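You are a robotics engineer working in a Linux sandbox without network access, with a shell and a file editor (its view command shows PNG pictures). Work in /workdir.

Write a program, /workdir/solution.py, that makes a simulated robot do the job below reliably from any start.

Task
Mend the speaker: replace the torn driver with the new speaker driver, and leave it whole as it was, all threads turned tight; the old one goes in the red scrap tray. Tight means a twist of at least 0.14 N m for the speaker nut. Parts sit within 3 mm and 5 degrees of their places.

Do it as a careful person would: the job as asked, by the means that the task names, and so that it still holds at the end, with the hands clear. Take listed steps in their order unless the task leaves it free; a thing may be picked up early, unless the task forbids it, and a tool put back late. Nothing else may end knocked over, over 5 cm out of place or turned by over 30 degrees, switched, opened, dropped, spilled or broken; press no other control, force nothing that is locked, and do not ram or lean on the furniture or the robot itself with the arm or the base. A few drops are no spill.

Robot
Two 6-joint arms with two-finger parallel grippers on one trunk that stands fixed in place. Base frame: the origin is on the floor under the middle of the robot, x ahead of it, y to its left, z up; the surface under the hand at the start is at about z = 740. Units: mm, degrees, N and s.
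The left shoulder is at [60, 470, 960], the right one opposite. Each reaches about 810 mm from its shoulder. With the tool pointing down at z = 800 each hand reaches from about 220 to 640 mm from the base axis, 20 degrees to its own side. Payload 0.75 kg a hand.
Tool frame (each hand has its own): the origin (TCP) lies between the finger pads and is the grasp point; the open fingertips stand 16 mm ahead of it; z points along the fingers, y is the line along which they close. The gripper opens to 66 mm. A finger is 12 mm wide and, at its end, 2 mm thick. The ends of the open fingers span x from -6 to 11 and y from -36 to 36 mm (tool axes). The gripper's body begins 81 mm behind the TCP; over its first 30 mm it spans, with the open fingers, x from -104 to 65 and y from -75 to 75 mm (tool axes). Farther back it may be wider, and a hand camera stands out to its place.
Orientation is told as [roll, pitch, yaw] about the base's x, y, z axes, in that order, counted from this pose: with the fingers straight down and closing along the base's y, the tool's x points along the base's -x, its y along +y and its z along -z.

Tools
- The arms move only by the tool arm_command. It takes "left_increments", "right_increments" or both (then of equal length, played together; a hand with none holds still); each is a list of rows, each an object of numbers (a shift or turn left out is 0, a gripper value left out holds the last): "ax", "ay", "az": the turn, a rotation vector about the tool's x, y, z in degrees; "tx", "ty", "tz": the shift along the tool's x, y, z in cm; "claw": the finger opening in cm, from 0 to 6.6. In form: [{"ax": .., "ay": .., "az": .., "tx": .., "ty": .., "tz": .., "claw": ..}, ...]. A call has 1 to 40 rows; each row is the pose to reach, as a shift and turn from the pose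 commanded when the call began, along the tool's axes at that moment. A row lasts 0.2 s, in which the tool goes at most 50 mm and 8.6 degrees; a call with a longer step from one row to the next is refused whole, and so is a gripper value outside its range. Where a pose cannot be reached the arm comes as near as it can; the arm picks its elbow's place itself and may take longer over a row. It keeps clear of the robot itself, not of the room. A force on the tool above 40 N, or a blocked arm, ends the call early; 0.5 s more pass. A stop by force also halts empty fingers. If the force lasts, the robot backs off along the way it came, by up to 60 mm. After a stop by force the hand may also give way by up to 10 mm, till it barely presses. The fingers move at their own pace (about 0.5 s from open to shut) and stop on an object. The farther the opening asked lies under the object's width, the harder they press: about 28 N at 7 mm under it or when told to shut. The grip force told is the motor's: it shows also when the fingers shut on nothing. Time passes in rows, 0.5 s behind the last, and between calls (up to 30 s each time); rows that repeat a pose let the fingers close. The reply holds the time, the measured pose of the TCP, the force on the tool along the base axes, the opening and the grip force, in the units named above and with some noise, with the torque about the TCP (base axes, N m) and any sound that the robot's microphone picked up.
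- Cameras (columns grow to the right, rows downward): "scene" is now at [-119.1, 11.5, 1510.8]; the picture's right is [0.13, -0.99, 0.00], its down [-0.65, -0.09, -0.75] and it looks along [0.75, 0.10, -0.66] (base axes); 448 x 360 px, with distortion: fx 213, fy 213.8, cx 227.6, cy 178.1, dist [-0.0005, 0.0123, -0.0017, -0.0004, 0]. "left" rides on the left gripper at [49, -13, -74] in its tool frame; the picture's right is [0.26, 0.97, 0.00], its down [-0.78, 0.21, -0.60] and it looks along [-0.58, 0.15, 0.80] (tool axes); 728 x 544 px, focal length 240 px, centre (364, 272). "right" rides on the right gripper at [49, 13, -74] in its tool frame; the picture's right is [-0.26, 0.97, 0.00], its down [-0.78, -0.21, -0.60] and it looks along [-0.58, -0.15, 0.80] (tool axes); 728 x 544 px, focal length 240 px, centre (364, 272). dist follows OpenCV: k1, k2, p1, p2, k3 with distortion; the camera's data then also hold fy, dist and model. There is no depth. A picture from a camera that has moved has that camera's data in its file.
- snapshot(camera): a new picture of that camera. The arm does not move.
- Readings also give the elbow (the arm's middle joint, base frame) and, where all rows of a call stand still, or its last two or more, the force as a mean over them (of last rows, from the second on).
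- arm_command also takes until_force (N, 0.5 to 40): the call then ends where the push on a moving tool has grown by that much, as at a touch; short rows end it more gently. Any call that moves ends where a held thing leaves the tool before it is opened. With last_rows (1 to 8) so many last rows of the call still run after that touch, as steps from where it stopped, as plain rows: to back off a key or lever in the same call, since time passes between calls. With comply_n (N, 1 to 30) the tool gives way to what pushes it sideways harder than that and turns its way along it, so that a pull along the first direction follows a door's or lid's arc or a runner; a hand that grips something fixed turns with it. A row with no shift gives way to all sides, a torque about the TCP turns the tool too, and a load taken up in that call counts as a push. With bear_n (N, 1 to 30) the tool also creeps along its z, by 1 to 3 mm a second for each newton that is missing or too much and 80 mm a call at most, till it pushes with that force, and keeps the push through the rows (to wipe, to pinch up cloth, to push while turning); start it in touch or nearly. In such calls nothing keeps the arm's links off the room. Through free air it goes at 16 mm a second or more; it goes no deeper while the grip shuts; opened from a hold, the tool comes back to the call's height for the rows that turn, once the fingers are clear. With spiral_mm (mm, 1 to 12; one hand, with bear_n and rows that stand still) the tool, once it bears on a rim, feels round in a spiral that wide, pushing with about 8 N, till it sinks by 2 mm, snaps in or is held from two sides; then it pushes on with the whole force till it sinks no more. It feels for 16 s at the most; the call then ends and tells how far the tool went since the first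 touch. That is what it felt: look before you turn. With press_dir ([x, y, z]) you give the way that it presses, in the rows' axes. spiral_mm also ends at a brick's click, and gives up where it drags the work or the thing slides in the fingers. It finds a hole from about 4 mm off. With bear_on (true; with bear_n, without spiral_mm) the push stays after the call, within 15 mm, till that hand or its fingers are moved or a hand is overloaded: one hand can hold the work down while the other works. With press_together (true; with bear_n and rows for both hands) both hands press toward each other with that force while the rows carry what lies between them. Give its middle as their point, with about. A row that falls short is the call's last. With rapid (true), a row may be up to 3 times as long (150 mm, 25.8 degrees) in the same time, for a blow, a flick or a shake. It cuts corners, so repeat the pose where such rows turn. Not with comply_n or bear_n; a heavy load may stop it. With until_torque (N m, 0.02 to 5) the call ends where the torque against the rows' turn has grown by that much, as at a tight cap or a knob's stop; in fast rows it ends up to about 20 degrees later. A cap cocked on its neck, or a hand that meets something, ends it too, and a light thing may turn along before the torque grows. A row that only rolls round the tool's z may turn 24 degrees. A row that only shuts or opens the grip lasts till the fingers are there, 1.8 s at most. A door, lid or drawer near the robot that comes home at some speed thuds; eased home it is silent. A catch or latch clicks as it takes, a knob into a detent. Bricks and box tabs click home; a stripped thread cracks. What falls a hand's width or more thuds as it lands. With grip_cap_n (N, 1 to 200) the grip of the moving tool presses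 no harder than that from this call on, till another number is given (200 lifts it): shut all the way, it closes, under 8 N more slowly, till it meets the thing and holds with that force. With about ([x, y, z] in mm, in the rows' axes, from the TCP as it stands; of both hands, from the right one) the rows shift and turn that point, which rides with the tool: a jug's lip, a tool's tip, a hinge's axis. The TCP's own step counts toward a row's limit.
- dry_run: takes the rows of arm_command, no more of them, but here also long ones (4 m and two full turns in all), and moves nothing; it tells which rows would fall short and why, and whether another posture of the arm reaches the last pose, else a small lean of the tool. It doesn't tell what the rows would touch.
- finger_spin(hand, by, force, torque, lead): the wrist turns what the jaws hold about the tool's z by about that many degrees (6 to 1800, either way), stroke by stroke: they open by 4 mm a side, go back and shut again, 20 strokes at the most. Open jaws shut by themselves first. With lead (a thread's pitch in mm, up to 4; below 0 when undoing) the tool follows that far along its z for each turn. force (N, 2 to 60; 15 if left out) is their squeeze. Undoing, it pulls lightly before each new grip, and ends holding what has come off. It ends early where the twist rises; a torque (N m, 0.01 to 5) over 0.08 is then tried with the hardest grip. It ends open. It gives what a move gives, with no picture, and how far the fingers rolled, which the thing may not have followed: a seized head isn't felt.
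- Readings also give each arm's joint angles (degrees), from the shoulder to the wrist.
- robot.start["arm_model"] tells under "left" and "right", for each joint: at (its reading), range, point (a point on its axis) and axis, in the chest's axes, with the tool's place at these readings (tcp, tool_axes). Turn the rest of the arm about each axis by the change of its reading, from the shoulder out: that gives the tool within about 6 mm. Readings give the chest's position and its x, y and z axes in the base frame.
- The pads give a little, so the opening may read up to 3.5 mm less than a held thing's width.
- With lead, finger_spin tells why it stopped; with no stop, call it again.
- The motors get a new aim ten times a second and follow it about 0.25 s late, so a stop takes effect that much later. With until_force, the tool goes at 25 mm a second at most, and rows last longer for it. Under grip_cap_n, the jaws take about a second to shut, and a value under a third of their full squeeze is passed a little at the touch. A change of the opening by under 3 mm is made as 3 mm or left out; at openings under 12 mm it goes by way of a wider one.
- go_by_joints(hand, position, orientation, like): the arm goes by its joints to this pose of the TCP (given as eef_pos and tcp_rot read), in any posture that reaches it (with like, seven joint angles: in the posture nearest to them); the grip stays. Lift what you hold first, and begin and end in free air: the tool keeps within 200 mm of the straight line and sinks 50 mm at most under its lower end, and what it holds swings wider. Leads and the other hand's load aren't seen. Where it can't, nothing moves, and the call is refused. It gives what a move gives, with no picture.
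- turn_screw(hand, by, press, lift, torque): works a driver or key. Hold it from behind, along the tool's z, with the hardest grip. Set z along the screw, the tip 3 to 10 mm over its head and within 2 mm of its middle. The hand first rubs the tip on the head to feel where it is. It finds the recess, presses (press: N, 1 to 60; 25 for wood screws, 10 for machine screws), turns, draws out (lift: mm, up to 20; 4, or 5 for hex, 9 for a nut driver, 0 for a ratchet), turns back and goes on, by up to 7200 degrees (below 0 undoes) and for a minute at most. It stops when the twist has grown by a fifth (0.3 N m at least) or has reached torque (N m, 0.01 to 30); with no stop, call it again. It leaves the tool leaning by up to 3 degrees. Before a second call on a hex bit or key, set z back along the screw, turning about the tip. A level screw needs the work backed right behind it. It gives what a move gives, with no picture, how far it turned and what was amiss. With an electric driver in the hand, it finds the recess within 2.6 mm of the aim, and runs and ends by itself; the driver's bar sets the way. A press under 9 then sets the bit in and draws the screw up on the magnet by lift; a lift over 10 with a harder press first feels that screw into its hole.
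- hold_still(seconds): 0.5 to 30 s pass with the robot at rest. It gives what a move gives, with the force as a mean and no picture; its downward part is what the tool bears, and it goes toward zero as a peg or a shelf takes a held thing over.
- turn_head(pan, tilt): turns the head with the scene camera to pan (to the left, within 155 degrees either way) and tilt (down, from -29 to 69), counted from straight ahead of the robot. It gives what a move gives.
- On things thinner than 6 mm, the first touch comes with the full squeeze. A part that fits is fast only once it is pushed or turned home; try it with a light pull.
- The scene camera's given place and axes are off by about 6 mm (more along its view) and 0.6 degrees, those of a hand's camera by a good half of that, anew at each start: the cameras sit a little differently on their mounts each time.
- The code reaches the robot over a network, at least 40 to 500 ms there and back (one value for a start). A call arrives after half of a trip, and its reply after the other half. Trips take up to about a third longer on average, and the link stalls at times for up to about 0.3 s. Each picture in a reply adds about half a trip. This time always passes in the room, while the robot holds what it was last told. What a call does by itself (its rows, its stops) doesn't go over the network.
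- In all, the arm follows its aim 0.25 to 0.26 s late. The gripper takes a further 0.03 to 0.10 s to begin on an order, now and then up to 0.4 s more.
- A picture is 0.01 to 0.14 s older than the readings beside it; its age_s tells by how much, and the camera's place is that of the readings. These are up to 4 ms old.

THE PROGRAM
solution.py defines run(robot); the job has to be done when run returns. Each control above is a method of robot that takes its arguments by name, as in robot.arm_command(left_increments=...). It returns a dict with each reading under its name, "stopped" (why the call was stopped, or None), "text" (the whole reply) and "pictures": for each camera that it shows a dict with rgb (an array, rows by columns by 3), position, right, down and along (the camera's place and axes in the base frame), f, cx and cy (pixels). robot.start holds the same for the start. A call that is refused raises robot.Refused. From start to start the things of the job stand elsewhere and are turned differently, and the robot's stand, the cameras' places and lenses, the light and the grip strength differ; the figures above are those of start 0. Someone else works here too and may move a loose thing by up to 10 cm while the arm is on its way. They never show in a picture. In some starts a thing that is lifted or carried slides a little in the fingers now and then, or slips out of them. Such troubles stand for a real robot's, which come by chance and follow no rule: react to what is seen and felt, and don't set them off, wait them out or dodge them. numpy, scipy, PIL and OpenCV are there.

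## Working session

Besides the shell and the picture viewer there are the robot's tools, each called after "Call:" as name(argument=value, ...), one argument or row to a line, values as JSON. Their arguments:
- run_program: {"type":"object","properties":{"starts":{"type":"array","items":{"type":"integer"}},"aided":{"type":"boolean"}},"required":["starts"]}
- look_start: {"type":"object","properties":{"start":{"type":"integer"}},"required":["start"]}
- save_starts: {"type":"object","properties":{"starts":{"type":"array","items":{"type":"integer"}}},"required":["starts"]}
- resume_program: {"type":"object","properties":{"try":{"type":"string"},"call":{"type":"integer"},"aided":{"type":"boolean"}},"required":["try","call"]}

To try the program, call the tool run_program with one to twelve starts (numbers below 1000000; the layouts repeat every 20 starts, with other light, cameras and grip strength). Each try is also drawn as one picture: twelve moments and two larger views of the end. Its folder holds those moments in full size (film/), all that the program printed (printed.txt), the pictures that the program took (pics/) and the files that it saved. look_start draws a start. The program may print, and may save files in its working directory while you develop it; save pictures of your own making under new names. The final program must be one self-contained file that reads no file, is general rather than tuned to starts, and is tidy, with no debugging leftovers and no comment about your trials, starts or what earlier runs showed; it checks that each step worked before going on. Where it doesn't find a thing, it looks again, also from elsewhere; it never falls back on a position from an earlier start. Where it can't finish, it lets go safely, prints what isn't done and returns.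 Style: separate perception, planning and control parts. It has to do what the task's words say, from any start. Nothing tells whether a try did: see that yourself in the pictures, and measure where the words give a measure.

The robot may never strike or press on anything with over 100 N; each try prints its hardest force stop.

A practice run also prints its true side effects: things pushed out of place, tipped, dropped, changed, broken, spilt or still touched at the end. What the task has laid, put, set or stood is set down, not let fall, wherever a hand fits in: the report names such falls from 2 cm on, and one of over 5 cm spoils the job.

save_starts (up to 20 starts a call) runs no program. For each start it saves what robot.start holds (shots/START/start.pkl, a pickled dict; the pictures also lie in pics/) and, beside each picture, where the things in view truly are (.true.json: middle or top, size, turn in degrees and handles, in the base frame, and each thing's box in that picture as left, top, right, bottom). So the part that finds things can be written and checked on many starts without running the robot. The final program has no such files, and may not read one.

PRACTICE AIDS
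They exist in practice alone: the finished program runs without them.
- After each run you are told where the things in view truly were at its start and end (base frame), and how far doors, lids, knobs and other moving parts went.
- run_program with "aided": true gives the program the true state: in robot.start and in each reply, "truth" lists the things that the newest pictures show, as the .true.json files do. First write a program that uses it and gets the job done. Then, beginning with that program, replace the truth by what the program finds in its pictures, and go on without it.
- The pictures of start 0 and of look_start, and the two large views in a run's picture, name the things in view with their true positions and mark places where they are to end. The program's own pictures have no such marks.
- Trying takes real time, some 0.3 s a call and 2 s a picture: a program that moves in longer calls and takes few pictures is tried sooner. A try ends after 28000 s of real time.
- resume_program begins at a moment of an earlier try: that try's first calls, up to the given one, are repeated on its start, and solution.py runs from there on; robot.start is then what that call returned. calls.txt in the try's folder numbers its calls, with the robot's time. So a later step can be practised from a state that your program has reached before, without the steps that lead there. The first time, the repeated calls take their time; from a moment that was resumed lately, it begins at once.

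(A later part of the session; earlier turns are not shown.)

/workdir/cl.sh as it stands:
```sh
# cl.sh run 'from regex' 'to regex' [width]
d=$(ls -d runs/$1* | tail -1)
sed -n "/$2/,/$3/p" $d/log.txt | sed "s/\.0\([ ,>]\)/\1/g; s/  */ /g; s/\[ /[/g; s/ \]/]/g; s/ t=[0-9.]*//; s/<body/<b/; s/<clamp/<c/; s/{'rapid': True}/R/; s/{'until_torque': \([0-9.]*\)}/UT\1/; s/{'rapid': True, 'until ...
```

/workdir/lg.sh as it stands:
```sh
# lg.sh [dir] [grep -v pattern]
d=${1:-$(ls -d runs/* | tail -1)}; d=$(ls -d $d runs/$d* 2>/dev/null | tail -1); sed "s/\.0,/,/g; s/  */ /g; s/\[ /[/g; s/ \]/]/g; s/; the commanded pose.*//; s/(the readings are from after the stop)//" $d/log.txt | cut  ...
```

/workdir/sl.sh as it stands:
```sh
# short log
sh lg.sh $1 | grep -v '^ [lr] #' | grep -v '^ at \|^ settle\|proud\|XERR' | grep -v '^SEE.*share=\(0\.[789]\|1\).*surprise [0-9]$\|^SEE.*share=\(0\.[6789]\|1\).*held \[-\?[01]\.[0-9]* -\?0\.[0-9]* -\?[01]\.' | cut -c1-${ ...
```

Call:
run_program(
  starts=[47,41,42,48],
  aided=true,
)

```text
start 47: the program ran to its end; ended at 1450 s after 506 calls; force stops 0; side effects: none; picture: runs/032_start47/film.png
truly, at the start (base frame, mm): speaker body middle [521.0, -102.0, 789.0], turned -87.0 degrees; speaker driver middle [445.0, 188.0, 763.0], turned 90.0 degrees; speaker grille middle [521.0, -102.0, 817.0], turned -87.0 degrees; red scrap tray top [450.0, -361.0, 744.0], turned -98.0 degrees; work board middle [527.0, 99.0, 745.0], turned -89.0 degrees; scrap tray middle [450.0, -361.0, 750.0], turned -98.0 degrees; speaker leaflet middle [701.0, 103.0, 883.0], turned -89.0 degrees
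truly, at the end (base frame, mm): speaker body middle [523.0, -115.0, 789.0], turned -87.0 degrees; speaker grille middle [523.0, -115.0, 817.0], turned -87.0 degrees; torn driver middle [455.0, -362.0, 757.0], turned -158.0 degrees; red scrap tray top [456.0, -359.0, 744.0], turned -98.0 degrees; scrap tray middle [456.0, -359.0, 750.0], turned -98.0 degrees
A nut is turned tight with 0.18 N m.
A nut is turned tight with 0.20 N m.
The speaker is mended and the torn driver lies in the scrap tray.

start 41: the program ran to its end; ended at 1435 s after 522 calls; force stops 0; side effects: none; picture: runs/032_start41/film.png
truly, at the start (base frame, mm): speaker body middle [492.0, 384.0, 789.0], turned -72.0 degrees; speaker driver middle [509.0, 171.0, 763.0], turned 33.0 degrees; speaker grille middle [492.0, 384.0, 817.0], turned -72.0 degrees; red scrap tray top [565.0, -197.0, 744.0], turned -117.0 degrees; work board middle [542.0, 226.0, 745.0], turned -91.0 degrees; scrap tray middle [565.0, -197.0, 750.0], turned -117.0 degrees
truly, at the end (base frame, mm): speaker body middle [493.0, 384.0, 789.0], turned -73.0 degrees; speaker grille middle [493.0, 384.0, 817.0], turned -73.0 degrees; torn driver middle [566.0, -197.0, 757.0], turned -142.0 degrees; red scrap tray top [566.0, -197.0, 744.0], turned -117.0 degrees; work board middle [543.0, 226.0, 745.0], turned -91.0 degrees; scrap tray middle [566.0, -197.0, 750.0], turned -117.0 degrees
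A nut is turned tight with 0.17 N m.
A nut is turned tight with 0.18 N m.
The speaker is mended and the torn driver lies in the scrap tray.

start 42: the program ran to its end; ended at 1482 s after 537 calls; force stops 0; side effects: none; picture: runs/032_start42/film.png
truly, at the start (base frame, mm): speaker body middle [437.0, 280.0, 789.0], turned -131.0 degrees; speaker grille middle [437.0, 280.0, 817.0], turned -131.0 degrees; red scrap tray top [547.0, -194.0, 744.0], turned -71.0 degrees; scrap tray middle [547.0, -194.0, 750.0], turned -71.0 degrees; work board middle [551.0, 243.0, 745.0], turned -93.0 degrees
truly, at the end (base frame, mm): speaker body middle [441.0, 279.0, 789.0], turned -129.0 degrees; speaker grille middle [441.0, 279.0, 817.0], turned -129.0 degrees; torn driver middle [550.0, -192.0, 757.0], turned -161.0 degrees; red scrap tray top [547.0, -194.0, 744.0], turned -71.0 degrees; work board middle [551.0, 243.0, 745.0], turned -93.0 degrees; scrap tray middle [547.0, -194.0, 750.0], turned -71.0 degrees
A nut is turned tight with 0.19 N m.
A nut is turned tight with 0.19 N m.
The speaker is mended and the torn driver lies in the scrap tray.

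start 48: the program ran to its end; ended at 900 s after 290 calls; force stops 0; side effects: none; picture: runs/032_start48/film.png
truly, at the start (base frame, mm): speaker body middle [456.0, 229.0, 789.0], turned -72.0 degrees; speaker driver middle [430.0, 23.0, 763.0], turned -41.0 degrees; speaker grille middle [456.0, 229.0, 817.0], turned -72.0 degrees; red scrap tray top [427.0, -215.0, 744.0], turned -76.0 degrees; work board middle [454.0, 206.0, 745.0], turned -88.0 degrees; speaker leaflet middle [627.0, 212.0, 883.0], turned -88.0 degrees; scrap tray middle [427.0, -215.0, 750.0], turned -76.0 degrees
truly, at the end (base frame, mm): speaker body middle [345.0, 92.0, 789.0], turned -85.0 degrees; speaker driver middle [343.0, 119.0, 798.0], turned -86.0 degrees; speaker driver middle [347.0, 65.0, 798.0], turned -156.0 degrees; driver clamp middle [398.0, 96.0, 754.0], turned -86.0 degrees; speaker nut middle [241.0, 158.0, 756.0], turned -104.0 degrees; speaker nut middle [241.0, 9.0, 756.0], turned -106.0 degrees; speaker grille middle [470.0, 181.0, 771.0], turned -90.0 degrees; torn driver middle [431.0, -214.0, 757.0], turned -135.0 degrees; red scrap tray top [430.0, -213.0, 744.0], turned -76.0 degrees; scrap tray middle [430.0, -213.0, 750.0], turned -76.0 degrees; work board middle [454.0, 206.0, 745.0], turned -88.0 degrees; speaker leaflet middle [627.0, 212.0, 883.0], turned -88.0 degrees
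Stopped, as there is no place within reach for the clamp plate. Not done: fitting the clamp plate; screwing the first nut on; screwing the second nut on and tight; screwing the first nut tight; pressing the grille on; putting the speaker back; making sure that the grille is latched; drawing the hands back.
```

```bash
cd /workdir; sh sl.sh 032_start48 | cut -c1-200 | tail -50; sh cl.sh 032_start48 'STEP 9' 'STEP 10' 260 | head -40
```

```text
==== STEP 0 finding the speaker and the new driver call 0 real 0 cpu 1
SPOT speaker [(array([460., 232.]), 107, 122, 0.98), (array([516., 257.]), 18, 86, 0.7), (array([537., 196.]), 19, 88, 0.67), (array([495., 322.]), 34, 97, 0.51), (array([461., 231.]), 107, 
SPOT new driver [(array([432., 30.]), 90, 66, 0.76), (array([861., -317.]), 90, 66, 0.29), (array([596., 351.]), 90, 65, 0.34), (array([628., 423.]), 90, 66, 0.32), (array([554., 302.]), 90,
SPOT scrap tray [(array([432., -207.]), 15, 99, 0.83), (array([422., -207.]), 115, 98, 0.54), (array([433., -211.]), 14, 99, 0.8)]
==== STEP 1 bringing the speaker within reach of both hands call 7 real 24 cpu 7
==== STEP 2 taking the grille off call 44 real 153 cpu 12
==== STEP 3 taking the first nut off call 78 real 298 cpu 15
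PULL 6.1 [-2.9 3.6 -1.8]
==== STEP 4 taking the second nut off call 139 real 590 cpu 19
PULL 5.6 [0.1 0.3 -1.8]
==== STEP 5 taking the clamp plate off call 197 real 863 cpu 23
==== STEP 6 finding the torn driver call 213 real 913 cpu 25
WELLS {-27.0: 0.873015873015873, 27.0: 0.0}
==== STEP 7 putting the torn driver in the scrap tray call 215 real 916 cpu 26
SEE 32 r scrap tray n=90 share=1.00 step [-5. -3.6 1.3 0.4 -0.1 -91.2] surprise 22
==== STEP 8 fitting the new driver call 239 real 985 cpu 31
STAGE 16.0 (0, 0) [-1.1 1.3 9.7 0.6 0.3 0.2] [1.4 -2.5 -1.3] true [-0.1 0.4 12.] yaw -156.0 tilt 2 body [345, 92, 789.0] -85.0 0
STAGE 6 (0, 0) [-1.1 1.3 1.1 0.3 0. 0.2] [1.2 -2.6 -1.5] true [-0.1 0.4 4.] yaw -156.0 tilt 2 body [345, 92, 789.0] -85.0 0
SEE 47 l new driver n=48 share=1.00 part [0.7 0.8 -1.7 0.6 1.3 0.]
==== STEP 9 fitting the clamp plate call 265 real 1082 cpu 35
SEE 51 l clamp plate n=181 share=0.88 held [0.1 0. 6.5 0.2 -0.1 0.]
TROUBLE the clamp plate slipped out of the fingers 
SEE 56 l clamp plate n=139 share=0.50 part [-1.8 -0. -6.7 1.9 2.1 -0.2]
SEE 58 l clamp plate n=137 share=0.50 part [-1. 0. -5.4 2.1 5.3 -0.]
TROUBLE there is no place within reach for the clamp plate 
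TROUBLE there is no place within reach for the clamp plate 
TROUBLE there is no place within reach for the clamp plate 
TROUBLE there is no place within reach for the clamp plate 
TROUBLE there is no place within reach for the clamp plate 
TROUBLE there is no place within reach for the clamp plate 
TROUBLE there is no place within reach for the clamp plate 
Stopped, as there is no place within reach for the clamp plate. Not done: fitting the clamp plate; screwing the first nut on; screwing the second nut on and tight; screwing the first nut tig
==== STEP 9 fitting the clamp plate call 265 real 1082 cpu 35
 l #266 n=12 p=[391.4 269.3 834.] q6=120 lag=[-0.2 0.8 0.1 -1. 0.4 0.2] F=[0. -1.5 0.9] T=[0.02 0.04 0.03] w=65.7 g=0.1 <b 345 92 789 y-85 t0> <c 390 299 754 y-90 t0>
SEE 48 l clamp plate n=183 share=1.00 step [-2.2 2.6 -1.5 0.3 0.2 -0.3] surprise 4
 l #268 n=3 p=[391.7 300.1 783.1] q6=115 lag=[-0.3 0.5 0.4 -0.8 0.2 0.5] F=[0.7 -1.2 1.5] T=[-0.05 0.06 0.1] w=61.6 g=0.1 <b 345 92 789 y-85 t0> <c 390 299 754 y-90 t0>
SEE 49 l clamp plate n=195 share=0.98 step [0.2 0.1 -0.4 0.3 -0. 0.] surprise 1
 l #270 n=19 p=[391. 301.8 784.2] q6=116 lag=[0. 0.1 -0.1 -0.3 0.4 0.5] F=[-0.2 0.2 -0.4] T=[0.01 -0.06 0.03] w=61.6 g=0.1 <b 345 92 789 y-85 t0> <c 390 299 754 y-90 t0>
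 l #271 n=19 p=[391.1 302.2 784.8] q6=116 lag=[-0.1 0.1 -0. 0.1 0.1 0.2] F=[-2.4 0.9 1.5] T=[-0.03 -0.02 0.] w=61.6 g=0 <b 345 92 789 y-85 t0> <c 390 299 754 y-90 t0>
 l #272 n=23 p=[391. 302.8 767.3] q6=116 lag=[0.1 -0.1 0.2 -0. -0.2 0.1] F=[-0.6 1.6 0.4] T=[-0.01 0.05 0.01] w=61.6 g=0 <b 345 92 789 y-85 t0> <c 390 299 754 y-90 t0>
 l #273 n=2 p=[391.2 302.6 767.3] q6=116 lag=[-0. -0.1 0.1 -0. -0.1 -0.1] F=[0.5 -0.1 1.] T=[0.2 0.06 0.03] w=44.9 g=33.3 <b 345 92 789 y-85 t0> <c 390 299 755 y-90 t0>
SEE 50 l clamp plate n=179 share=0.99 held [1.6 -0. 0.2 0.2 -0.2 0.]
 l #275 n=23 p=[390.5 302.8 782.5] q6=116 lag=[-0.1 0.1 0. 0.2 -0.4 -0.2] F=[0.2 -0.1 -0.5] T=[0.01 0.08 0.01] w=44.9 g=32.4 <b 345 92 789 y-85 t0> <c 390 299 770 y-90 t0>
 l #276 n=14 p=[445.5 106.4 849.5] q6=137 lag=[0.2 0.5 -0.6 0.6 0.5 0.1] F=[0.3 0.5 1.5] T=[0.01 0.04 -0.04] w=44.9 g=32.7 <b 345 92 789 y-85 t0> <c 446 103 831 y-86 t0>
SEE 51 l clamp plate n=181 share=0.88 held [0.1 0. 6.5 0.2 -0.1 0.]
SEE 52 l speaker n=129 share=0.78 step [-0.3 -0.9 0.7 -0.8 0.8 0.1] surprise 7
 l #278 n=5 p=[409.3 102. 859.9] q6=140 lag=[0.2 0.4 0.5 0.5 -0.2 0.] F=[0.8 0.5 1.4] T=[0.03 0.04 -0.07] w=44.9 g=33.1 <b 345 92 789 y-85 t0> <c 409 98 842 y-85 t0>
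 l #279 n=19 p=[407.7 102.4 857.9] q6=140 lag=[-0.2 -0.5 0.1 0.2 -0. -0.3] F=[0.8 0.6 -1.7] T=[-0.04 0.01 0.02] w=44.9 g=32.6 <b 345 92 789 y-85 t0> <c 408 98 840 y-85 t1>
SEE 53 l clamp plate n=182 share=0.87 held [-0.1 0. 0. -0.1 0. -0.]
SEE 54 l speaker n=97 share=0.93 step [-0.6 -0.3 0.7 -0.4 0.4 0.] surprise 3
 l #281 n=7 p=[380.7 98.1 870.7] q6=142 lag=[0. 0. 0. 0. 0. 0.] F=[0.4 -1.2 -0.1] T=[0.06 -0.03 0.04] w=0 g=25.3 stopped in row 4 (left hand): the held thing left the tool <b 345 92 789 y-85 t0> <c 398 96 754 y-86 t180>
TROUBLE the clamp plate slipped out of the fingers 
 l #282 n=2 p=[380.6 98.3 870.7] q6=143 lag=[-0. -0. 0. 0.1 -0.1 -0.] F=[1.3 -0.7 0.9] T=[0.09 0.01 0.05] w=37.9 g=0 <b 345 92 789 y-85 t0> <c 398 96 754 y-86 t180>
 l #283 n=3 p=[380.2 99.4 897.6] q6=143 lag=[-0. -1. -0.4 0.2 0.2 -0.1] F=[-0.3 -0.3 -3.1] T=[-0.05 -0.05 -0.06] w=37.9 g=0.1 <b 345 92 789 y-85 t0> <c 398 96 754 y-86 t180>
 l #284 n=3 p=[348.9 65.6 916.8] q6=148 lag=[0.3 0.4 -0.3 0.4 0.1 0.3] F=[-4.6 5.9 -0.9] T=[-0.09 -0.02 -0.04] w=65.9 g=0.1 <b 345 92 789 y-85 t0> <c 398 96 754 y-86 t180>
SEE 55 l speaker n=142 share=0.91 step [0.1 0.5 -1.1 0.2 -0.3 -0.2] surprise 2
SEE 56 l clamp plate n=139 share=0.50 part [-1.8 -0. -6.7 1.9 2.1 -0.2]
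 l #286 n=3 p=[345.3 115.7 951.9] q6=144 lag=[-0.2 -0.5 0.2 0.3 -0.2 -0.] F=[4. -5. 0.1] T=[0.05 -0.01 0.04] w=65.9 g=0.2 <b 345 92 789 y-85 t0> <c 398 96 754 y-86 t180>
SEE 57 l speaker n=143 share=0.97 step [0.4 0.5 -0.8 0.2 -0.4 -0.] surprise 2
SEE 58 l clamp plate n=137 share=0.50 part [-1. 0. -5.4 2.1 5.3 -0.]
 l #288 n=27 p=[380.8 94.7 910.8] q6=-1 lag=[-0.3 0.5 -0.5 0.3 -0. -0.3] F=[-5.3 4.2 -0.4] T=[0.07 0.04 0.06] w=65.9 g=0.1 <b 345 92 789 y-85 t0> <c 398 96 754 y-86 t180>
SEE 59 l clamp plate n=126 share=1.00 step [17.4 2.7 -0.2 0.4 0.1 -0.7] surprise 1
TROUBLE there is no place within reach for the clamp plate 
TROUBLE there is no place within reach for the clamp plate 
TROUBLE there is no place within reach for the clamp plate 
TROUBLE there is no place within reach for the clamp plate 
TROUBLE there is no place within reach for the clamp plate 
TROUBLE there is no place within reach for the clamp plate 
TROUBLE there is no place within reach for the clamp plate 
 l #290 n=17 p=[339.7 469.9 1001.1] q6=-2 lag=[0.2 -0.2 -0.5 -0.9 0.6 0.7] F=[2.6 -1.8 -0.2] T=[0.03 -0.07 0.04] w=65.9 g=0 <b 345 92 789 y-85 t0> <c 398 96 754 y-86 t180>
```

```bash
cd /workdir; for r in 47 41 42; do echo "#### $r"; sh sl.sh 032_start$r | grep -v SPOT | cut -c1-170; done
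```

```text
#### 47
==== STEP 0 finding the speaker and the new driver call 0 real 0 cpu 1
==== STEP 1 bringing the speaker within reach of both hands call 8 real 27 cpu 7
SEE 5 r speaker n=21 share=0.48 held [0.7 0. 0. -0.1 -0.3 -0.2]
SEE 6 r speaker n=21 share=0.48 held [0. 0. 0.4 0. -0.6 0.]
==== STEP 2 taking the grille off call 28 real 102 cpu 10
SEE 8 l speaker n=92 share=1.00 step [-2. -11.8 5.5 -3.7 2.7 6.] surprise 12
SEE 10 r speaker n=89 share=0.81 step [1.5 4.8 4.7 2.8 0.3 1.1] surprise 38
SEE 11 r speaker n=40 share=0.80 step [-2.1 6.5 5.3 2. 0. 0.5] surprise 19
SEE 12 l grille n=70 share=0.89 held [-12.6 -0.3 -5.6 -1. 0.1 1.1]
==== STEP 3 taking the first nut off call 64 real 239 cpu 14
PULL 5.2 [3.5 -5.5 -0.5]
==== STEP 4 taking the second nut off call 122 real 496 cpu 18
PULL 4.1 [-1.7 2.1 -1.9]
SEE 22 l nut n=23 share=1.00 held [-0.1 0. 2. -0. 0.1 0.]
==== STEP 5 taking the clamp plate off call 179 real 735 cpu 21
==== STEP 6 finding the torn driver call 194 real 773 cpu 24
WELLS {-27.0: 0.9047619047619048, 27.0: 0.0}
==== STEP 7 putting the torn driver in the scrap tray call 196 real 776 cpu 25
SEE 32 r scrap tray n=71 share=0.87 step [-1.5 -1.6 -4.7 -0.2 0.3 -0.1] surprise 11
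==== STEP 8 fitting the new driver call 220 real 826 cpu 28
STAGE 16.0 (0, 0) [-0.9 2.7 8.1 0.8 0.5 0.] [1.4 -2.1 -1.3] true [1. 0.8 10.] yaw -175.0 tilt 0 body [361, 90, 789.0] -86.0 0
STAGE 6 (0, 0) [-1.3 2.7 -1.7 0.8 0.6 0.2] [2. -3.2 -1.6] true [0.9 -0.2 0.] yaw -175.0 tilt 0 body [360, 90, 789.0] -86.0 0
SEE 43 l new driver n=48 share=1.00 part [-0.3 0.4 -1. 0.8 2.3 0.]
==== STEP 9 fitting the clamp plate call 246 real 918 cpu 32
SEE 47 l clamp plate n=181 share=0.90 held [0.1 -0. 5.4 0.2 0. 0.2]
STAGE 18.0 (0, 0) [-0.9 1.3 11.6 0.8 0.2 -0.1] [2.3 -3. -1.5] true [1.1 0.9 12.5] yaw -86.0 tilt 1 body [360, 90, 789.0] -86.0 0
STAGE 6 (0, 0) [-1.7 1.7 0.9 0.6 0.4 -0.1] [-0.6 -0.2 -2.5] true [1.1 0.9 1.5] yaw -86.0 tilt 1 body [360, 90, 790.0] -86.0 1
SEE 52 l clamp plate n=135 share=0.98 part [-0. -0.1 -0.1 -0.7 -0. -0.]
==== STEP 10 screwing the first nut on call 271 real 998 cpu 36
STAGE 4.0 (0, 0) [-0.8 1.8 -0.2 0.6 0.5 0.] [-1.3 1.2 0.3] true [-0.2 -0.1 5.] yaw -103.0 tilt 0 body [360, 91, 789.0] -86.0 0
PULL 1.4 [2.2 -3.4 -4.4]
==== STEP 11 screwing the second nut on and tight call 323 real 1313 cpu 40
STAGE 4.0 (0, 0) [-1.9 1.4 2.9 0.3 0.4 0.1] [0.1 -0.7 1.7] true [-0. 2.3 9.] yaw -98.0 tilt 0 body [341, 81, 789.0] -82.0 0
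STAGE 4.0 (2, 0) [-2.6 3.5 2.9 0.4 0.5 0.1] [-0.6 0.9 -0.2] true [2.1 3. 9.] yaw -98.0 tilt 0 body [341, 81, 789.0] -82.0 0
STAGE 4.0 (-2, 0) [-1.1 0.1 2.6 0.3 0.4 0.] [-0.5 1.2 1.8] true [-1. 2.4 9.] yaw -98.0 tilt 0 body [341, 81, 789.0] -82.0 0
STAGE 4.0 (0, 2) [-4.3 2.4 2.6 0.6 0.5 0.] [-0.8 0.3 0.2] true [1.4 5.1 9.] yaw -98.0 tilt 0 body [341, 81, 789.0] -82.0 0
STAGE 4.0 (0, -2) [-1.4 3. -0.8 0.8 0.8 -0.] [-0.3 0.4 -1.6] true [0.9 -0.1 5.] yaw -98.0 tilt 0 body [340, 82, 789.0] -81.0 0
PULL 1.4 [2.6 -0.9 -3.6]
WRING 0.091 [0.03 0. -0.02 0.12 0.08 0.13 0.18 0.2 0.13 0.14 0.07 0.05 0.03 0.03 0.09 0.16] 0.172
WRING 0.091 [0.14 0.24 0.1 0. -0.03 -0.06 -0.03 0.14 0.24 0.17] 0.183
==== STEP 12 screwing the first nut tight call 429 real 1888 cpu 47
WRING 0.091 [0.09 0.1 0.07 0.1 0.11 0.14 0.18 0.15 0.17 0.2 0.25] 0.204
==== STEP 13 pressing the grille on call 457 real 2001 cpu 49
STAGE 33.0 (0, 0) [-2.4 2.6 28.1 0.8 0.5 0.] [-0.1 -0.1 -2.8] true [1.3 1.8 24.] yaw -81.0 tilt 1 body [333, 96, 789.0] -81.0 0
STAGE 24.0 (0, 0) [-1.9 3.7 16.7 1. 0.7 0.] [0.5 -2. -1.7] true [3.3 1.5 12.] yaw -81.0 tilt 1 body [333, 96, 789.0] -81.0 0
STAGE 15.0 (0, 0) [-2. 3.4 10.4 0.9 0.6 0.1] [0.2 2.7 -0.5] true [2.3 1.7 6.] yaw -81.0 tilt 1 body [333, 96, 789.0] -81.0 0
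SEE 81 l grille n=66 share=0.98 part [-0. 0. 0.7 0.1 0.2 0.]
==== STEP 14 putting the speaker back call 484 real 2066 cpu 53
SEE 84 r speaker n=0 share=0.00 held [0. 0. 0. 0. 0. 0.]
SEE 85 r speaker n=67 share=0.58 held [4. 0.6 38.1 -0.6 3.5 0.8]
SEE 86 r speaker n=97 share=0.97 step [-8.7 -7.2 -0.6 -0.1 -0.2 0.2] surprise 28
==== STEP 15 making sure that the grille is latched call 505 real 2151 cpu 57
==== STEP 16 drawing the hands back call 505 real 2151 cpu 57
A nut is turned tight with 0.18 N m.
A nut is turned tight with 0.20 N m.
The speaker is mended and the torn driver lies in the scrap tray.
#### 41
==== STEP 0 finding the speaker and the new driver call 0 real 0 cpu 1
==== STEP 1 bringing the speaker within reach of both hands call 7 real 24 cpu 8
==== STEP 2 taking the grille off call 25 real 91 cpu 11
==== STEP 3 taking the first nut off call 62 real 232 cpu 13
PULL 7.4 [-1.4 2.9 -0.3]
==== STEP 4 taking the second nut off call 122 real 473 cpu 17
PULL 4.0 [0.6 -1.5 -0.9]
==== STEP 5 taking the clamp plate off call 179 real 701 cpu 20
==== STEP 6 finding the torn driver call 194 real 738 cpu 22
WELLS {-27.0: 0.8412698412698413, 27.0: 0.0}
==== STEP 7 putting the torn driver in the scrap tray call 196 real 741 cpu 23
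SEE 29 r speaker n=205 share=0.93 step [0.6 6.3 5.8 0.7 0.1 0.2] surprise 13
SEE 33 r torn driver n=64 share=0.89 held [1.1 0.1 5.8 -0.4 -1.4 0.2]
==== STEP 8 fitting the new driver call 220 real 794 cpu 26
SEE 36 l new driver n=70 share=0.67 step [0.4 -0.1 1. 0.1 -0.1 0.] surprise 1
STAGE 16.0 (0, 0) [-1.4 2.4 8.9 0.5 0.4 0.] [1.9 -4.6 -1.1] true [-0.1 0.4 11.] yaw -171.0 tilt 0 body [350, 95, 789.0] -85.0 0
STAGE 6 (0, 0) [-1. 1.7 0.6 0.6 0.4 0.] [2.4 -2.2 -0.5] true [-1.2 -0.5 3.] yaw -171.0 tilt 0 body [350, 95, 789.0] -85.0 0
SEE 43 l new driver n=48 share=1.00 part [-1. -0. -0.3 -0.4 2.7 -0.]
==== STEP 9 fitting the clamp plate call 248 real 888 cpu 31
STAGE 18.0 (0, 0) [-1.3 1.1 11.1 0.8 0.4 0.] [2.8 -2.9 -1.9] true [0.1 1. 11.5] yaw -85.0 tilt 1 body [350, 95, 789.0] -85.0 0
STAGE 6 (0, 0) [-1.4 1.4 0.5 0.6 0.3 -0.] [0.6 -1.4 -2.3] true [0.1 1. 1.5] yaw -85.0 tilt 1 body [350, 95, 789.0] -85.0 0
SEE 52 l clamp plate n=131 share=0.96 part [0. -0. -0.3 -0.4 -0. -0.]
==== STEP 10 screwing the first nut on call 273 real 963 cpu 36
STAGE 4.0 (0, 0) [-2.6 1.3 -0.7 0.7 0.6 -0.1] [-3.3 3.5 0.3] true [-0.1 0.9 5.] yaw -101.0 tilt 0 body [349, 95, 789.0] -86.0 0
PULL 1.7 [1.7 -2.1 -4.1]
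==== STEP 11 screwing the second nut on and tight call 329 real 1260 cpu 42
SEE 64 l nut n=27 share=0.89 step [1.9 0.1 -4.2 0.4 -0.2 0.] surprise 10
SEE 65 l nut n=29 share=0.55 step [0.5 0.3 -0.2 -0.2 0. 0.] surprise 2
SEE 66 l nut n=25 share=0.68 step [-2. -0.2 -2.4 0. -0. 0.] surprise 3
TROUBLE the nut was not where it had been 
SEE 68 l nut n=28 share=0.96 step [-1.9 -0.3 5.6 -0.7 -0.6 -0.2] surprise 32
STAGE 4.0 (0, 0) [-2.5 1.7 -1. 0.6 0.7 0.2] [1. -1. -0.1] true [0.1 -0.7 5.] yaw -104.0 tilt 1 body [335, 92, 790.0] -87.0 0
PULL 0.7 [1. -1.7 -2.9]
WRING 0.092 [0.06 -0.03 0.06 0.05 0.05 0.02 0.13 0.13 0.17 0.19 0.18 0.14 0.1 0.07 0.03 0.07 0.09 0.14] 0.178
WRING 0.092 [0.15 0.12 0.16 0.1 0.07 0.08 0.03 0.12 0.17 0.15 0.18 0.17 0.12] 0.166
==== STEP 12 screwing the first nut tight call 444 real 1811 cpu 54
WRING 0.092 [0.09 0.13 0.12 0.14 0.2 0.13 0.22] 0.181
==== STEP 13 pressing the grille on call 468 real 1888 cpu 55
STAGE 33.0 (0, 0) [-2.5 1.5 26.7 0.9 0.5 -0.2] [1.4 -4.3 -1.1] true [1.1 3. 25.] yaw -89.0 tilt 1 body [330, 97, 789.0] -88.0 0
STAGE 24.0 (0, 0) [-1.1 2.3 17.8 0.8 0.5 -0.] [1.8 -2.4 -1.7] true [1.1 2. 16.] yaw -89.0 tilt 1 body [330, 97, 789.0] -88.0 0
STAGE 15.0 (0, 0) [-1.5 3.2 8.5 0.9 0.6 -0.] [-0.8 1.5 -0.4] true [2.1 1.9 7.] yaw -89.0 tilt 1 body [330, 97, 789.0] -88.0 0
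SEE 85 l grille n=64 share=0.97 part [-0.1 0. 0.6 0.1 0.2 0.]
==== STEP 14 putting the speaker back call 502 real 1969 cpu 60
SEE 89 l speaker n=58 share=0.52 held [-0.1 -0. 0. 0.1 -0. 0.1]
==== STEP 15 making sure that the grille is latched call 521 real 2030 cpu 63
==== STEP 16 drawing the hands back call 521 real 2030 cpu 63
A nut is turned tight with 0.17 N m.
A nut is turned tight with 0.18 N m.
The speaker is mended and the torn driver lies in the scrap tray.
#### 42
==== STEP 0 finding the speaker and the new driver call 0 real 0 cpu 1
==== STEP 1 bringing the speaker within reach of both hands call 7 real 25 cpu 10
TROUBLE the fingers did not get the new driver 
SEE 5 l new driver n=0 share=0.00 step [0. 0. 0. 0. 0. 0.] surprise 0
TROUBLE the new driver was not where it had been 
SEE 9 l speaker n=63 share=0.56 held [-0.3 0.1 -0.5 -0.4 0.3 -0.]
==== STEP 2 taking the grille off call 41 real 124 cpu 18
SEE 14 r speaker n=89 share=0.97 step [1.6 4.1 4.5 1.7 -4.4 3.9] surprise 12
==== STEP 3 taking the first nut off call 76 real 258 cpu 21
PULL 5.4 [3.4 -3.6 -0.3]
SEE 19 l nut n=22 share=1.00 held [0.9 0. -2. -0.4 -0.8 0.]
==== STEP 4 taking the second nut off call 134 real 500 cpu 25
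PULL 3.6 [1.2 -0.4 -1.1]
==== STEP 5 taking the clamp plate off call 192 real 740 cpu 29
==== STEP 6 finding the torn driver call 208 real 775 cpu 31
WELLS {-27.0: 0.9047619047619048, 27.0: 0.0}
==== STEP 7 putting the torn driver in the scrap tray call 210 real 779 cpu 32
SEE 33 r speaker n=205 share=0.90 step [-2.5 3.8 5.9 1.4 0.2 0.6] surprise 15
SEE 36 r scrap tray n=80 share=0.85 step [-2.9 -1.7 -4.2 -0.4 0.2 0.2] surprise 10
==== STEP 8 fitting the new driver call 235 real 829 cpu 35
STAGE 16.0 (0, 0) [-0.7 1.3 11.4 0.7 0.4 -0.1] [0.4 -2. -1.2] true [0.9 -0.2 12.] yaw -1.0 tilt 1 body [343, 92, 789.0] -86.0 0
STAGE 6 (0, 0) [-0.9 1.1 0.8 0.5 0.3 -0.1] [0.1 -2. -2.5] true [0.9 -0.2 2.] yaw -1.0 tilt 0 body [343, 92, 789.0] -86.0 0
SEE 47 l new driver n=48 share=1.00 part [0.7 0.3 -0.7 0.1 2. 0.]
==== STEP 9 fitting the clamp plate call 262 real 924 cpu 39
SEE 53 l clamp plate n=182 share=0.55 held [0.1 0. -0.2 0.2 0.2 -0.]
STAGE 18.0 (0, 0) [-1. -0.7 12.2 0.1 0.3 -0.] [0.7 -1.5 -1.8] true [0. 0. 12.5] yaw -86.0 tilt 1 body [342, 93, 789.0] -86.0 0
STAGE 6 (0, 0) [-1.3 -0.4 0.8 0.2 0.3 -0.2] [0.3 -0.8 -2.] true [1. -0.1 0.5] yaw -86.0 tilt 0 body [342, 93, 789.0] -86.0 0
SEE 56 l clamp plate n=139 share=0.94 part [0. -0. -0.1 -0.2 -0.1 -0.]
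==== STEP 10 screwing the first nut on call 287 real 1000 cpu 43
STAGE 4.0 (0, 0) [-0.7 0.1 -0.2 0.2 0.2 -0.2] [3.7 -5.7 1.2] true [-0.1 0.9 5.] yaw -102.0 tilt 0 body [342, 93, 789.0] -86.0 0
PULL -0.1 [-3. 2.6 -5.3]
==== STEP 11 screwing the second nut on and tight call 340 real 1304 cpu 48
SEE 68 l nut n=28 share=0.82 step [-6. -0.9 -11.5 1. 1.3 0.] surprise 31
TROUBLE the nut was not where it had been 
SEE 70 l nut n=28 share=0.86 step [-3.1 -1.6 -10.7 0.6 1.1 0.2] surprise 29
SEE 71 l nut n=29 share=0.76 step [3.5 -0.4 10.6 -0.9 0.8 1.1] surprise 59
SEE 72 l nut n=30 share=0.93 step [5.5 -0.6 8.5 -1.6 -0.4 0.6] surprise 11
TROUBLE the nut was not where it had been 
SEE 73 l nut n=28 share=0.68 step [-4.3 -1.7 -3.4 0.2 0.2 1.7] surprise 12
SEE 74 l nut n=29 share=0.90 step [4.2 -1.3 9.5 0.4 1.3 -0.2] surprise 53
STAGE 4.0 (0, 0) [-1.4 0.8 2.7 0.1 0.4 0.1] [0.6 -2. 5.] true [0.2 2.3 9.] yaw -75.0 tilt 1 body [324, 91, 789.0] -87.0 0
STAGE 4.0 (2, 0) [-0.2 4.1 2.7 0.3 0.4 0.3] [1.5 -0.4 3.2] true [3.2 1.2 9.] yaw -75.0 tilt 1 body [324, 91, 789.0] -87.0 0
STAGE 4.0 (-2, 0) [0.3 0.8 1.6 0.3 0.3 0.2] [0.7 -0.4 0.] true [0.1 0.3 8.] yaw -75.0 tilt 1 body [324, 91, 789.0] -87.0 0
PULL 1.9 [-0.2 0.8 -3.4]
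WRING 0.089 [0.02 0.05 0.03 0.06 0.13 0.14 0.14 0.15 0.11 0.17 0.16 0.08 0.07 -0.02 0.14 0.01] 0.147
WRING 0.089 [0.16 0.22 0.15 0.13 0.07 0.03 -0.02 0.13 0.23 0.19] 0.185
==== STEP 12 screwing the first nut tight call 461 real 1899 cpu 65
WRING 0.089 [0.11 0.11 0.13 0.09 0.12 0.14 0.13 0.22 0.17 0.18] 0.191
==== STEP 13 pressing the grille on call 488 real 2069 cpu 67
STAGE 33.0 (0, 0) [-2.1 3.8 26.4 1.2 0.7 0.1] [-1.6 1.2 -1.5] true [4.1 2.9 24.] yaw -88.0 tilt 2 body [320, 100, 789.0] -88.0 0
STAGE 24.0 (0, 0) [-1.7 3.5 16.3 1.2 0.6 0.] [0.9 -1.3 -1.1] true [4.1 1.9 14.] yaw -88.0 tilt 2 body [319, 100, 789.0] -88.0 0
STAGE 15.0 (0, 0) [-0.1 3. 9.5 0.8 0.5 0.3] [1.2 -0.7 -2.2] true [4. -0.1 8.] yaw -87.0 tilt 1 body [319, 100, 789.0] -88.0 0
SEE 91 l grille n=66 share=0.98 part [-0.1 0. 0.8 0. 0.4 0.]
==== STEP 14 putting the speaker back call 519 real 2150 cpu 74
SEE 95 l speaker n=63 share=0.52 held [0.2 -0. 0. 0. -0.1 -0.]
==== STEP 15 making sure that the grille is latched call 536 real 2198 cpu 77
==== STEP 16 drawing the hands back call 536 real 2198 cpu 77
A nut is turned tight with 0.19 N m.
A nut is turned tight with 0.19 N m.
The speaker is mended and the torn driver lies in the scrap tray.
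```

```bash
cd /workdir; grep -n -B34 WRING runs/032_start47/log.txt | grep -v proud | head -75 | sed 's/ t=[0-9.]*//; s/  */ /g; s/lag=[^]]*]//; s/\.0\([ >]\)/\1/g; s/<clamp[^>]*>//' | cut -c1-240
```

```text
587- l #397 n=32 p=[306.2 163.8 838.3] q6=-50  F=[ 0.6 -0.2 1.1] T=[ 0.03 0.15 -0.18] w=20.4 g=32.2 {'until_torque': 0.09} stopped in row 32 (left hand): the torque grew by the amount asked <body 334 94 789 y-79 t0>  <nut 320 163 826 y-151 
589- l #398 n=6 p=[306. 164. 838.] q6=-54  F=[ 1. -1.1 5.2] T=[0.09 0.07 0.12] w=20.4 g=31.8 <body 334 94 789 y-79 t0>  <nut 320 163 826 y-154 t0>
591- l #399 n=6 p=[305.9 164.1 838. ] q6=-57  F=[ 1.5 -2.3 7.1] T=[0.15 0.15 0.08] w=20.4 g=31.8 <body 334 94 789 y-79 t0>  <nut 320 163 826 y-157 t0>
593- l #400 n=6 p=[306. 164.4 837.9] q6=-61  F=[-0.3 1.8 1.7] T=[-0.06 -0.07 0.08] w=20.4 g=32.2 <body 334 94 789 y-79 t0>  <nut 320 163 826 y-160 t0>
595- l #401 n=6 p=[305.9 164.6 837.8] q6=-65  F=[ 1. -0.9 6.2] T=[0.25 0.15 0.2 ] w=20.4 g=31.8 <body 334 95 789 y-79 t0>  <nut 320 163 826 y-163 t0>
597- l #402 n=6 p=[305.7 164.6 837.7] q6=-69  F=[ 0.2 -1.6 6.6] T=[0.16 0.14 0.16] w=20.4 g=31.9 <body 334 95 789 y-79 t0>  <nut 320 163 826 y-165 t0>
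599- l #403 n=6 p=[305.5 164.6 837.7] q6=-72  F=[0.2 0. 5.6] T=[0.17 0.1 0.21] w=20.5 g=31.7 <body 334 95 789 y-79 t0>  <nut 320 163 826 y-168 t0>
601- l #404 n=6 p=[305.4 164.7 837.7] q6=-75  F=[-0.8 -0.9 6. ] T=[0.06 0.04 0.27] w=20.5 g=31.8 <body 334 95 789 y-79 t0>  <nut 320 163 826 y-170 t0>
603- l #405 n=6 p=[305.2 164.9 837.6] q6=-78  F=[-0.1 -1.2 4.7] T=[-0.02 0.05 0.29] w=20.6 g=31.7 <body 334 95 789 y-79 t0>  <nut 320 163 826 y-172 t0>
605- l #406 n=6 p=[304.9 164.8 837.5] q6=-82  F=[ 0.4 -0.8 6.1] T=[0.09 0.05 0.22] w=20.7 g=31.9 <body 334 95 789 y-79 t0>  <nut 320 163 826 y-172 t0>
607- l #407 n=6 p=[304.5 164.8 837.4] q6=-85  F=[-0.2 -0.1 5.6] T=[0.07 0.06 0.23] w=20.8 g=31.9 <body 334 95 789 y-79 t0>  <nut 320 163 826 y-172 t0>
609- l #408 n=6 p=[304.2 164.9 837.3] q6=-89  F=[-0.4 -1.6 4.2] T=[0.08 0.01 0.16] w=20.8 g=32.5 <body 334 95 789 y-79 t0>  <nut 320 163 826 y-172 t0>
611- l #409 n=6 p=[304.1 165.1 837.1] q6=-92  F=[ 0.8 -0.7 6.6] T=[0.12 0.13 0.13] w=20.8 g=31.9 <body 334 95 789 y-79 t0>  <nut 320 163 826 y-173 t0>
613- l #410 n=6 p=[304.1 165.2 836.7] q6=-96  F=[ 0.8 -1.3 4.3] T=[0.05 0.02 0.12] w=20.7 g=31.6 <body 334 95 789 y-79 t0>  <nut 320 163 826 y-173 t0>
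615- l #411 n=6 p=[304. 165.5 836.5] q6=-100  F=[ 1.4 -1.9 6. ] T=[0.1 0.14 0.11] w=20.5 g=31.7 <body 334 95 789 y-79 t0>  <nut 320 163 826 y-173 t0>
617- l #412 n=6 p=[303.9 166. 836.6] q6=-103  F=[ 0.4 -0.6 4.9] T=[-0.05 -0.03 0.18] w=20.4 g=32.1 <body 334 95 789 y-79 t0>  <nut 320 163 826 y-173 t0>
619- l #413 n=6 p=[303.9 166.3 836.3] q6=-107  F=[ 0.6 -2.2 5.1] T=[0.02 0.06 0.25] w=20.4 g=32 <body 334 95 789 y-79 t0>  <nut 320 164 826 y-173 t0>
621:WRING 0.091 [ 0.03 0. -0.02 0.12 0.08 0.13 0.18 0.2 0.13 0.14 0.07 0.05 0.03 0.03 0.09 0.16] 0.172
622- l #414 n=4 p=[302.4 168.1 843.7] q6=-106  F=[ 1.4 0.5 -3. ] T=[-0.06 -0.01 -0.03] w=44.4 g=0.1 <body 334 95 789 y-79 t0>  <nut 320 164 826 y-173 t0>
623- l #415 n=27 p=[308.6 169.5 836.5] q6=135  F=[ 1. -0.5 -1.1] T=[-0.08 -0.05 -0.05] w=44.4 g=0.1 {'rapid': True} <body 334 95 789 y-79 t0>  <nut 320 164 826 y-173 t0>
624- XERR [-0.5 1.5 -1.5]
625- l #416 n=2 p=[307.9 169.5 836.7] q6=135  F=[ 1.6 -0.2 0.2] T=[-0.07 -0.07 0.01] w=20.4 g=32 <body 334 95 789 y-79 t0>  <nut 320 164 826 y-173 t0>
626- l #417 n=32 p=[308.2 170. 836.5] q6=133  F=[-1.7 1.9 0. ] T=[-0.03 0.1 -0.19] w=20.5 g=32.3 {'until_torque': 0.09} stopped in row 2 (left hand): the torque grew by the amount asked <body 334 95 789 y-79 t0>  <nut 321 164 826 y-174 t0>
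628- l #418 n=6 p=[308.6 170.5 836.5] q6=129  F=[-0.3 0.6 -0.2] T=[-0.14 -0.14 0.24] w=20.5 g=31.7 <body 334 95 789 y-79 t0>  <nut 321 164 826 y-174 t0>
630- l #419 n=6 p=[308.7 170.5 836.5] q6=125  F=[-0.7 0.9 0.4] T=[-0.11 -0.01 0.33] w=20.7 g=32.4 <body 334 95 789 y-79 t0>  <nut 321 164 826 y-175 t0>
632- l #420 n=6 p=[309. 170.7 836.4] q6=121  F=[-0.3 1.1 0.3] T=[-0.01 -0.08 0.2 ] w=20.8 g=32 <body 334 95 789 y-79 t0>  <nut 321 164 826 y-175 t0>
634- l #421 n=6 p=[309.5 171.1 836.2] q6=117  F=[0. 0.6 0.5] T=[-0.07 0.04 0.09] w=20.8 g=32.2 <body 334 96 789 y-79 t0>  <nut 321 165 826 y-175 t0>
636- l #422 n=6 p=[309.5 171.8 836.2] q6=113  F=[-0.2 1.1 4.6] T=[-0.03 -0.15 0.07] w=20.8 g=31.7 <body 334 96 789 y-79 t0>  <nut 321 165 826 y-175 t0>
638- l #423 n=6 p=[309.6 172.1 836.1] q6=109  F=[1.2 0.2 4.3] T=[-0.02 0.02 0.03] w=20.6 g=32.1 <body 334 97 789 y-79 t0>  <nut 321 166 826 y-175 t0>
640- l #424 n=6 p=[309.9 172.2 835.9] q6=104  F=[-1.3 2.3 3.3] T=[-0.07 -0.16 0.08] w=20.4 g=31.8 <body 334 97 789 y-79 t0>  <nut 321 166 826 y-175 t0>
642- l #425 n=6 p=[310. 172.2 835.9] q6=100  F=[0.7 0.7 4. ] T=[-0.05 0.01 0.23] w=20.4 g=31.9 <body 334 98 789 y-79 t0>  <nut 321 166 826 y-176 t0>
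644- l #426 n=6 p=[310.1 172.3 835.9] q6=97  F=[-0.9 -0.3 -0.1] T=[-0.09 0.02 0.33] w=20.5 g=32 <body 334 98 789 y-80 t0>  <nut 321 167 826 y-176 t0>
646- l #427 n=6 p=[310.3 172.3 835.8] q6=93  F=[-1.1 0.5 1.6] T=[-0.08 0.05 0.26] w=20.7 g=32.1 <body 334 98 789 y-80 t0>  <nut 321 167 826 y-176 t0>
648:WRING 0.091 [ 0.14 0.24 0.1 0. -0.03 -0.06 -0.03 0.14 0.24 0.17] 0.183
--
662- l #436 n=17 p=[334.7 34.5 837.1] q6=161  F=[-0.2 -1.4 -0.2] T=[0.06 0.06 0.01] w=37.7 g=0.1 <body 334 98 789 y-80 t0>  <nut 321 167 826 y-177 t0> <nut 346 29 826 y31 t0>
663- l #437 n=2 p=[334.3 34. 837. ] q6=161  F=[ 1.6 -3.6 1.5] T=[0.11 0.01 0.02] w=20.6 g=32.1 <body 334 98 789 y-80 t0>  <nut 322 167 826 y-177 t0> <nut 347 29 826 y31 t0>
664- l #438 n=4 p=[333.6 35. 842.3] q6=161  F=[-0.6 0.9 -3.6] T=[-0.06 0.03 -0.01] w=43.6 g=0.1 <body 334 98 789 y-80 t0>  <nut 321 167 826 y-176 t0> <nut 346 29 826 y31 t0>
665- l #439 n=20 p=[338.3 30.2 839.4] q6=71  F=[ 1.1 -2.1 -0.5] T=[0.07 0.01 0.03] w=43.6 g=0 {'rapid': True} <body 334 98 789 y-80 t0>  <nut 321 167 826 y-176 t0> <nut 346 29 826 y31 t0>
666- XERR [0.2 1.4 0.9]
667- l #440 n=2 p=[338.5 31.8 838.9] q6=71  F=[ 0.5 -0.5 0.4] T=[ 0.11 0.06 -0.03] w=20.5 g=31.7 <body 334 96 789 y-80 t0>  <nut 322 165 826 y-177 t0> <nut 347 27 826 y31 t0>
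668- l #441 n=4 p=[337.5 33. 842.1] q6=71  F=[ 0.3 0.2 -3.3] T=[-0.08 0. -0.07] w=43.5 g=0 <body 334 96 789 y-80 t0>  <nut 322 165 826 y-177 t0> <nut 347 27 826 y31 t0>
669- l #442 n=19 p=[336. 32.9 836.8] q6=135  F=[ 3.3 -5.4 -0.3] T=[0.06 0.03 0.04] w=43.5 g=0.1 {'rapid': True} <body 334 96 789 y-80 t0>  <nut 322 165 826 y-176 t0> <nut 347 27 826 y31 t0>
670- XERR [-1.3 0. -1.7]
671- l #443 n=2 p=[335.5 33.2 837. ] q6=135  F=[ 0.8 -2.6 0.6] T=[ 0.02 -0.06 0.05] w=20.4 g=31.9 <body 334 96 789 y-80 t0>  <nut 322 165 826 y-176 t0> <nut 347 27 826 y31 t0>
672- l #444 n=32 p=[335.7 30.8 836.7] q6=54  F=[-1.5 3.4 0.2] T=[-0.12 -0.03 -0.22] w=20.4 g=32.1 {'until_torque': 0.09} stopped in row 15 (left hand): the torque grew by the amount asked <body 334 96 789 y-80 t0>  <nut 322 165 826 y-177 t0
674- l #445 n=6 p=[335.5 30.5 836.6] q6=51  F=[ 0.3 -0.6 1.7] T=[-0.09 0.11 0.18] w=20.4 g=32.3 <body 334 96 789 y-80 t0>  <nut 322 165 826 y-177 t0> <nut 346 27 826 y-54 t0>
676- l #446 n=6 p=[335.5 30.4 836.6] q6=47  F=[-0.9 -0.1 0.9] T=[-0.06 -0.03 0.2 ] w=20.4 g=31.9 <body 334 96 789 y-80 t0>  <nut 322 165 826 y-177 t0> <nut 346 27 826 y-58 t0>
678- l #447 n=6 p=[335.5 30.1 836.8] q6=43  F=[ 0. -1.8 0. ] T=[0.09 0.08 0.15] w=20.4 g=32.1 <body 334 96 789 y-80 t0>  <nut 322 165 826 y-177 t0> <nut 346 27 826 y-61 t0>
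680- l #448 n=6 p=[335.2 29.9 836.8] q6=40  F=[ 1.1 -1.5 5. ] T=[0.07 0.11 0.18] w=20.4 g=32.4 <body 334 96 789 y-80 t0>  <nut 322 165 826 y-177 t0> <nut 346 27 826 y-65 t0>
682- l #449 n=6 p=[334.6 29.6 836.6] q6=36  F=[-0.9 -0.4 1. ] T=[-0.14 0.03 0.2 ] w=20.4 g=32.6 <body 334 96 789 y-81 t0>  <nut 322 165 826 y-177 t0> <nut 345 27 826 y-68 t0>
684- l #450 n=6 p=[334.4 29.5 836.5] q6=32  F=[ 0.6 -0.6 1.2] T=[-0.07 0.05 0.23] w=20.4 g=31.9 <body 334 96 789 y-81 t0>  <nut 322 165 826 y-177 t0> <nut 345 27 826 y-72 t0>
686- l #451 n=6 p=[334.2 29.3 836.6] q6=29  F=[-0.1 0. 1. ] T=[-0.13 0.04 0.27] w=20.4 g=32.1 <body 333 96 789 y-81 t0>  <nut 322 165 826 y-177 t0> <nut 345 26 826 y-75 t0>
688- l #452 n=6 p=[333.8 29.1 836.6] q6=25  F=[-0.3 -0.3 1.6] T=[-0.11 -0.01 0.25] w=20.4 g=32.3 <body 333 96 789 y-81 t0>  <nut 322 165 826 y-178 t0> <nut 344 26 826 y-79 t0>
690- l #453 n=6 p=[333.5 28.9 836.6] q6=22  F=[-0.3 -1.5 1.3] T=[-0.01 -0.01 0.26] w=20.4 g=31.8 <body 333 95 789 y-81 t0>  <nut 322 165 826 y-178 t0> <nut 344 26 826 y-82 t0>
692- l #454 n=6 p=[333.3 28.9 836.6] q6=18  F=[ 0. -0.1 1.4] T=[-0.17 0.06 0.29] w=20.5 g=32.7 <body 333 96 789 y-81 t0>  <nut 322 165 826 y-178 t0> <nut 344 26 826 y-85 t0>
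694- l #455 n=6 p=[333.1 28.7 836.6] q6=15  F=[-0.2 0. 0.6] T=[-0.13 0.02 0.34] w=20.5 g=31.5 <body 333 96 789 y-81 t0>  <nut 322 165 826 y-178 t0> <nut 344 26 826 y-88 t0>
696:WRING 0.091 [0.09 0.1 0.07 0.1 0.11 0.14 0.18 0.15 0.17 0.2 0.25] 0.204
```

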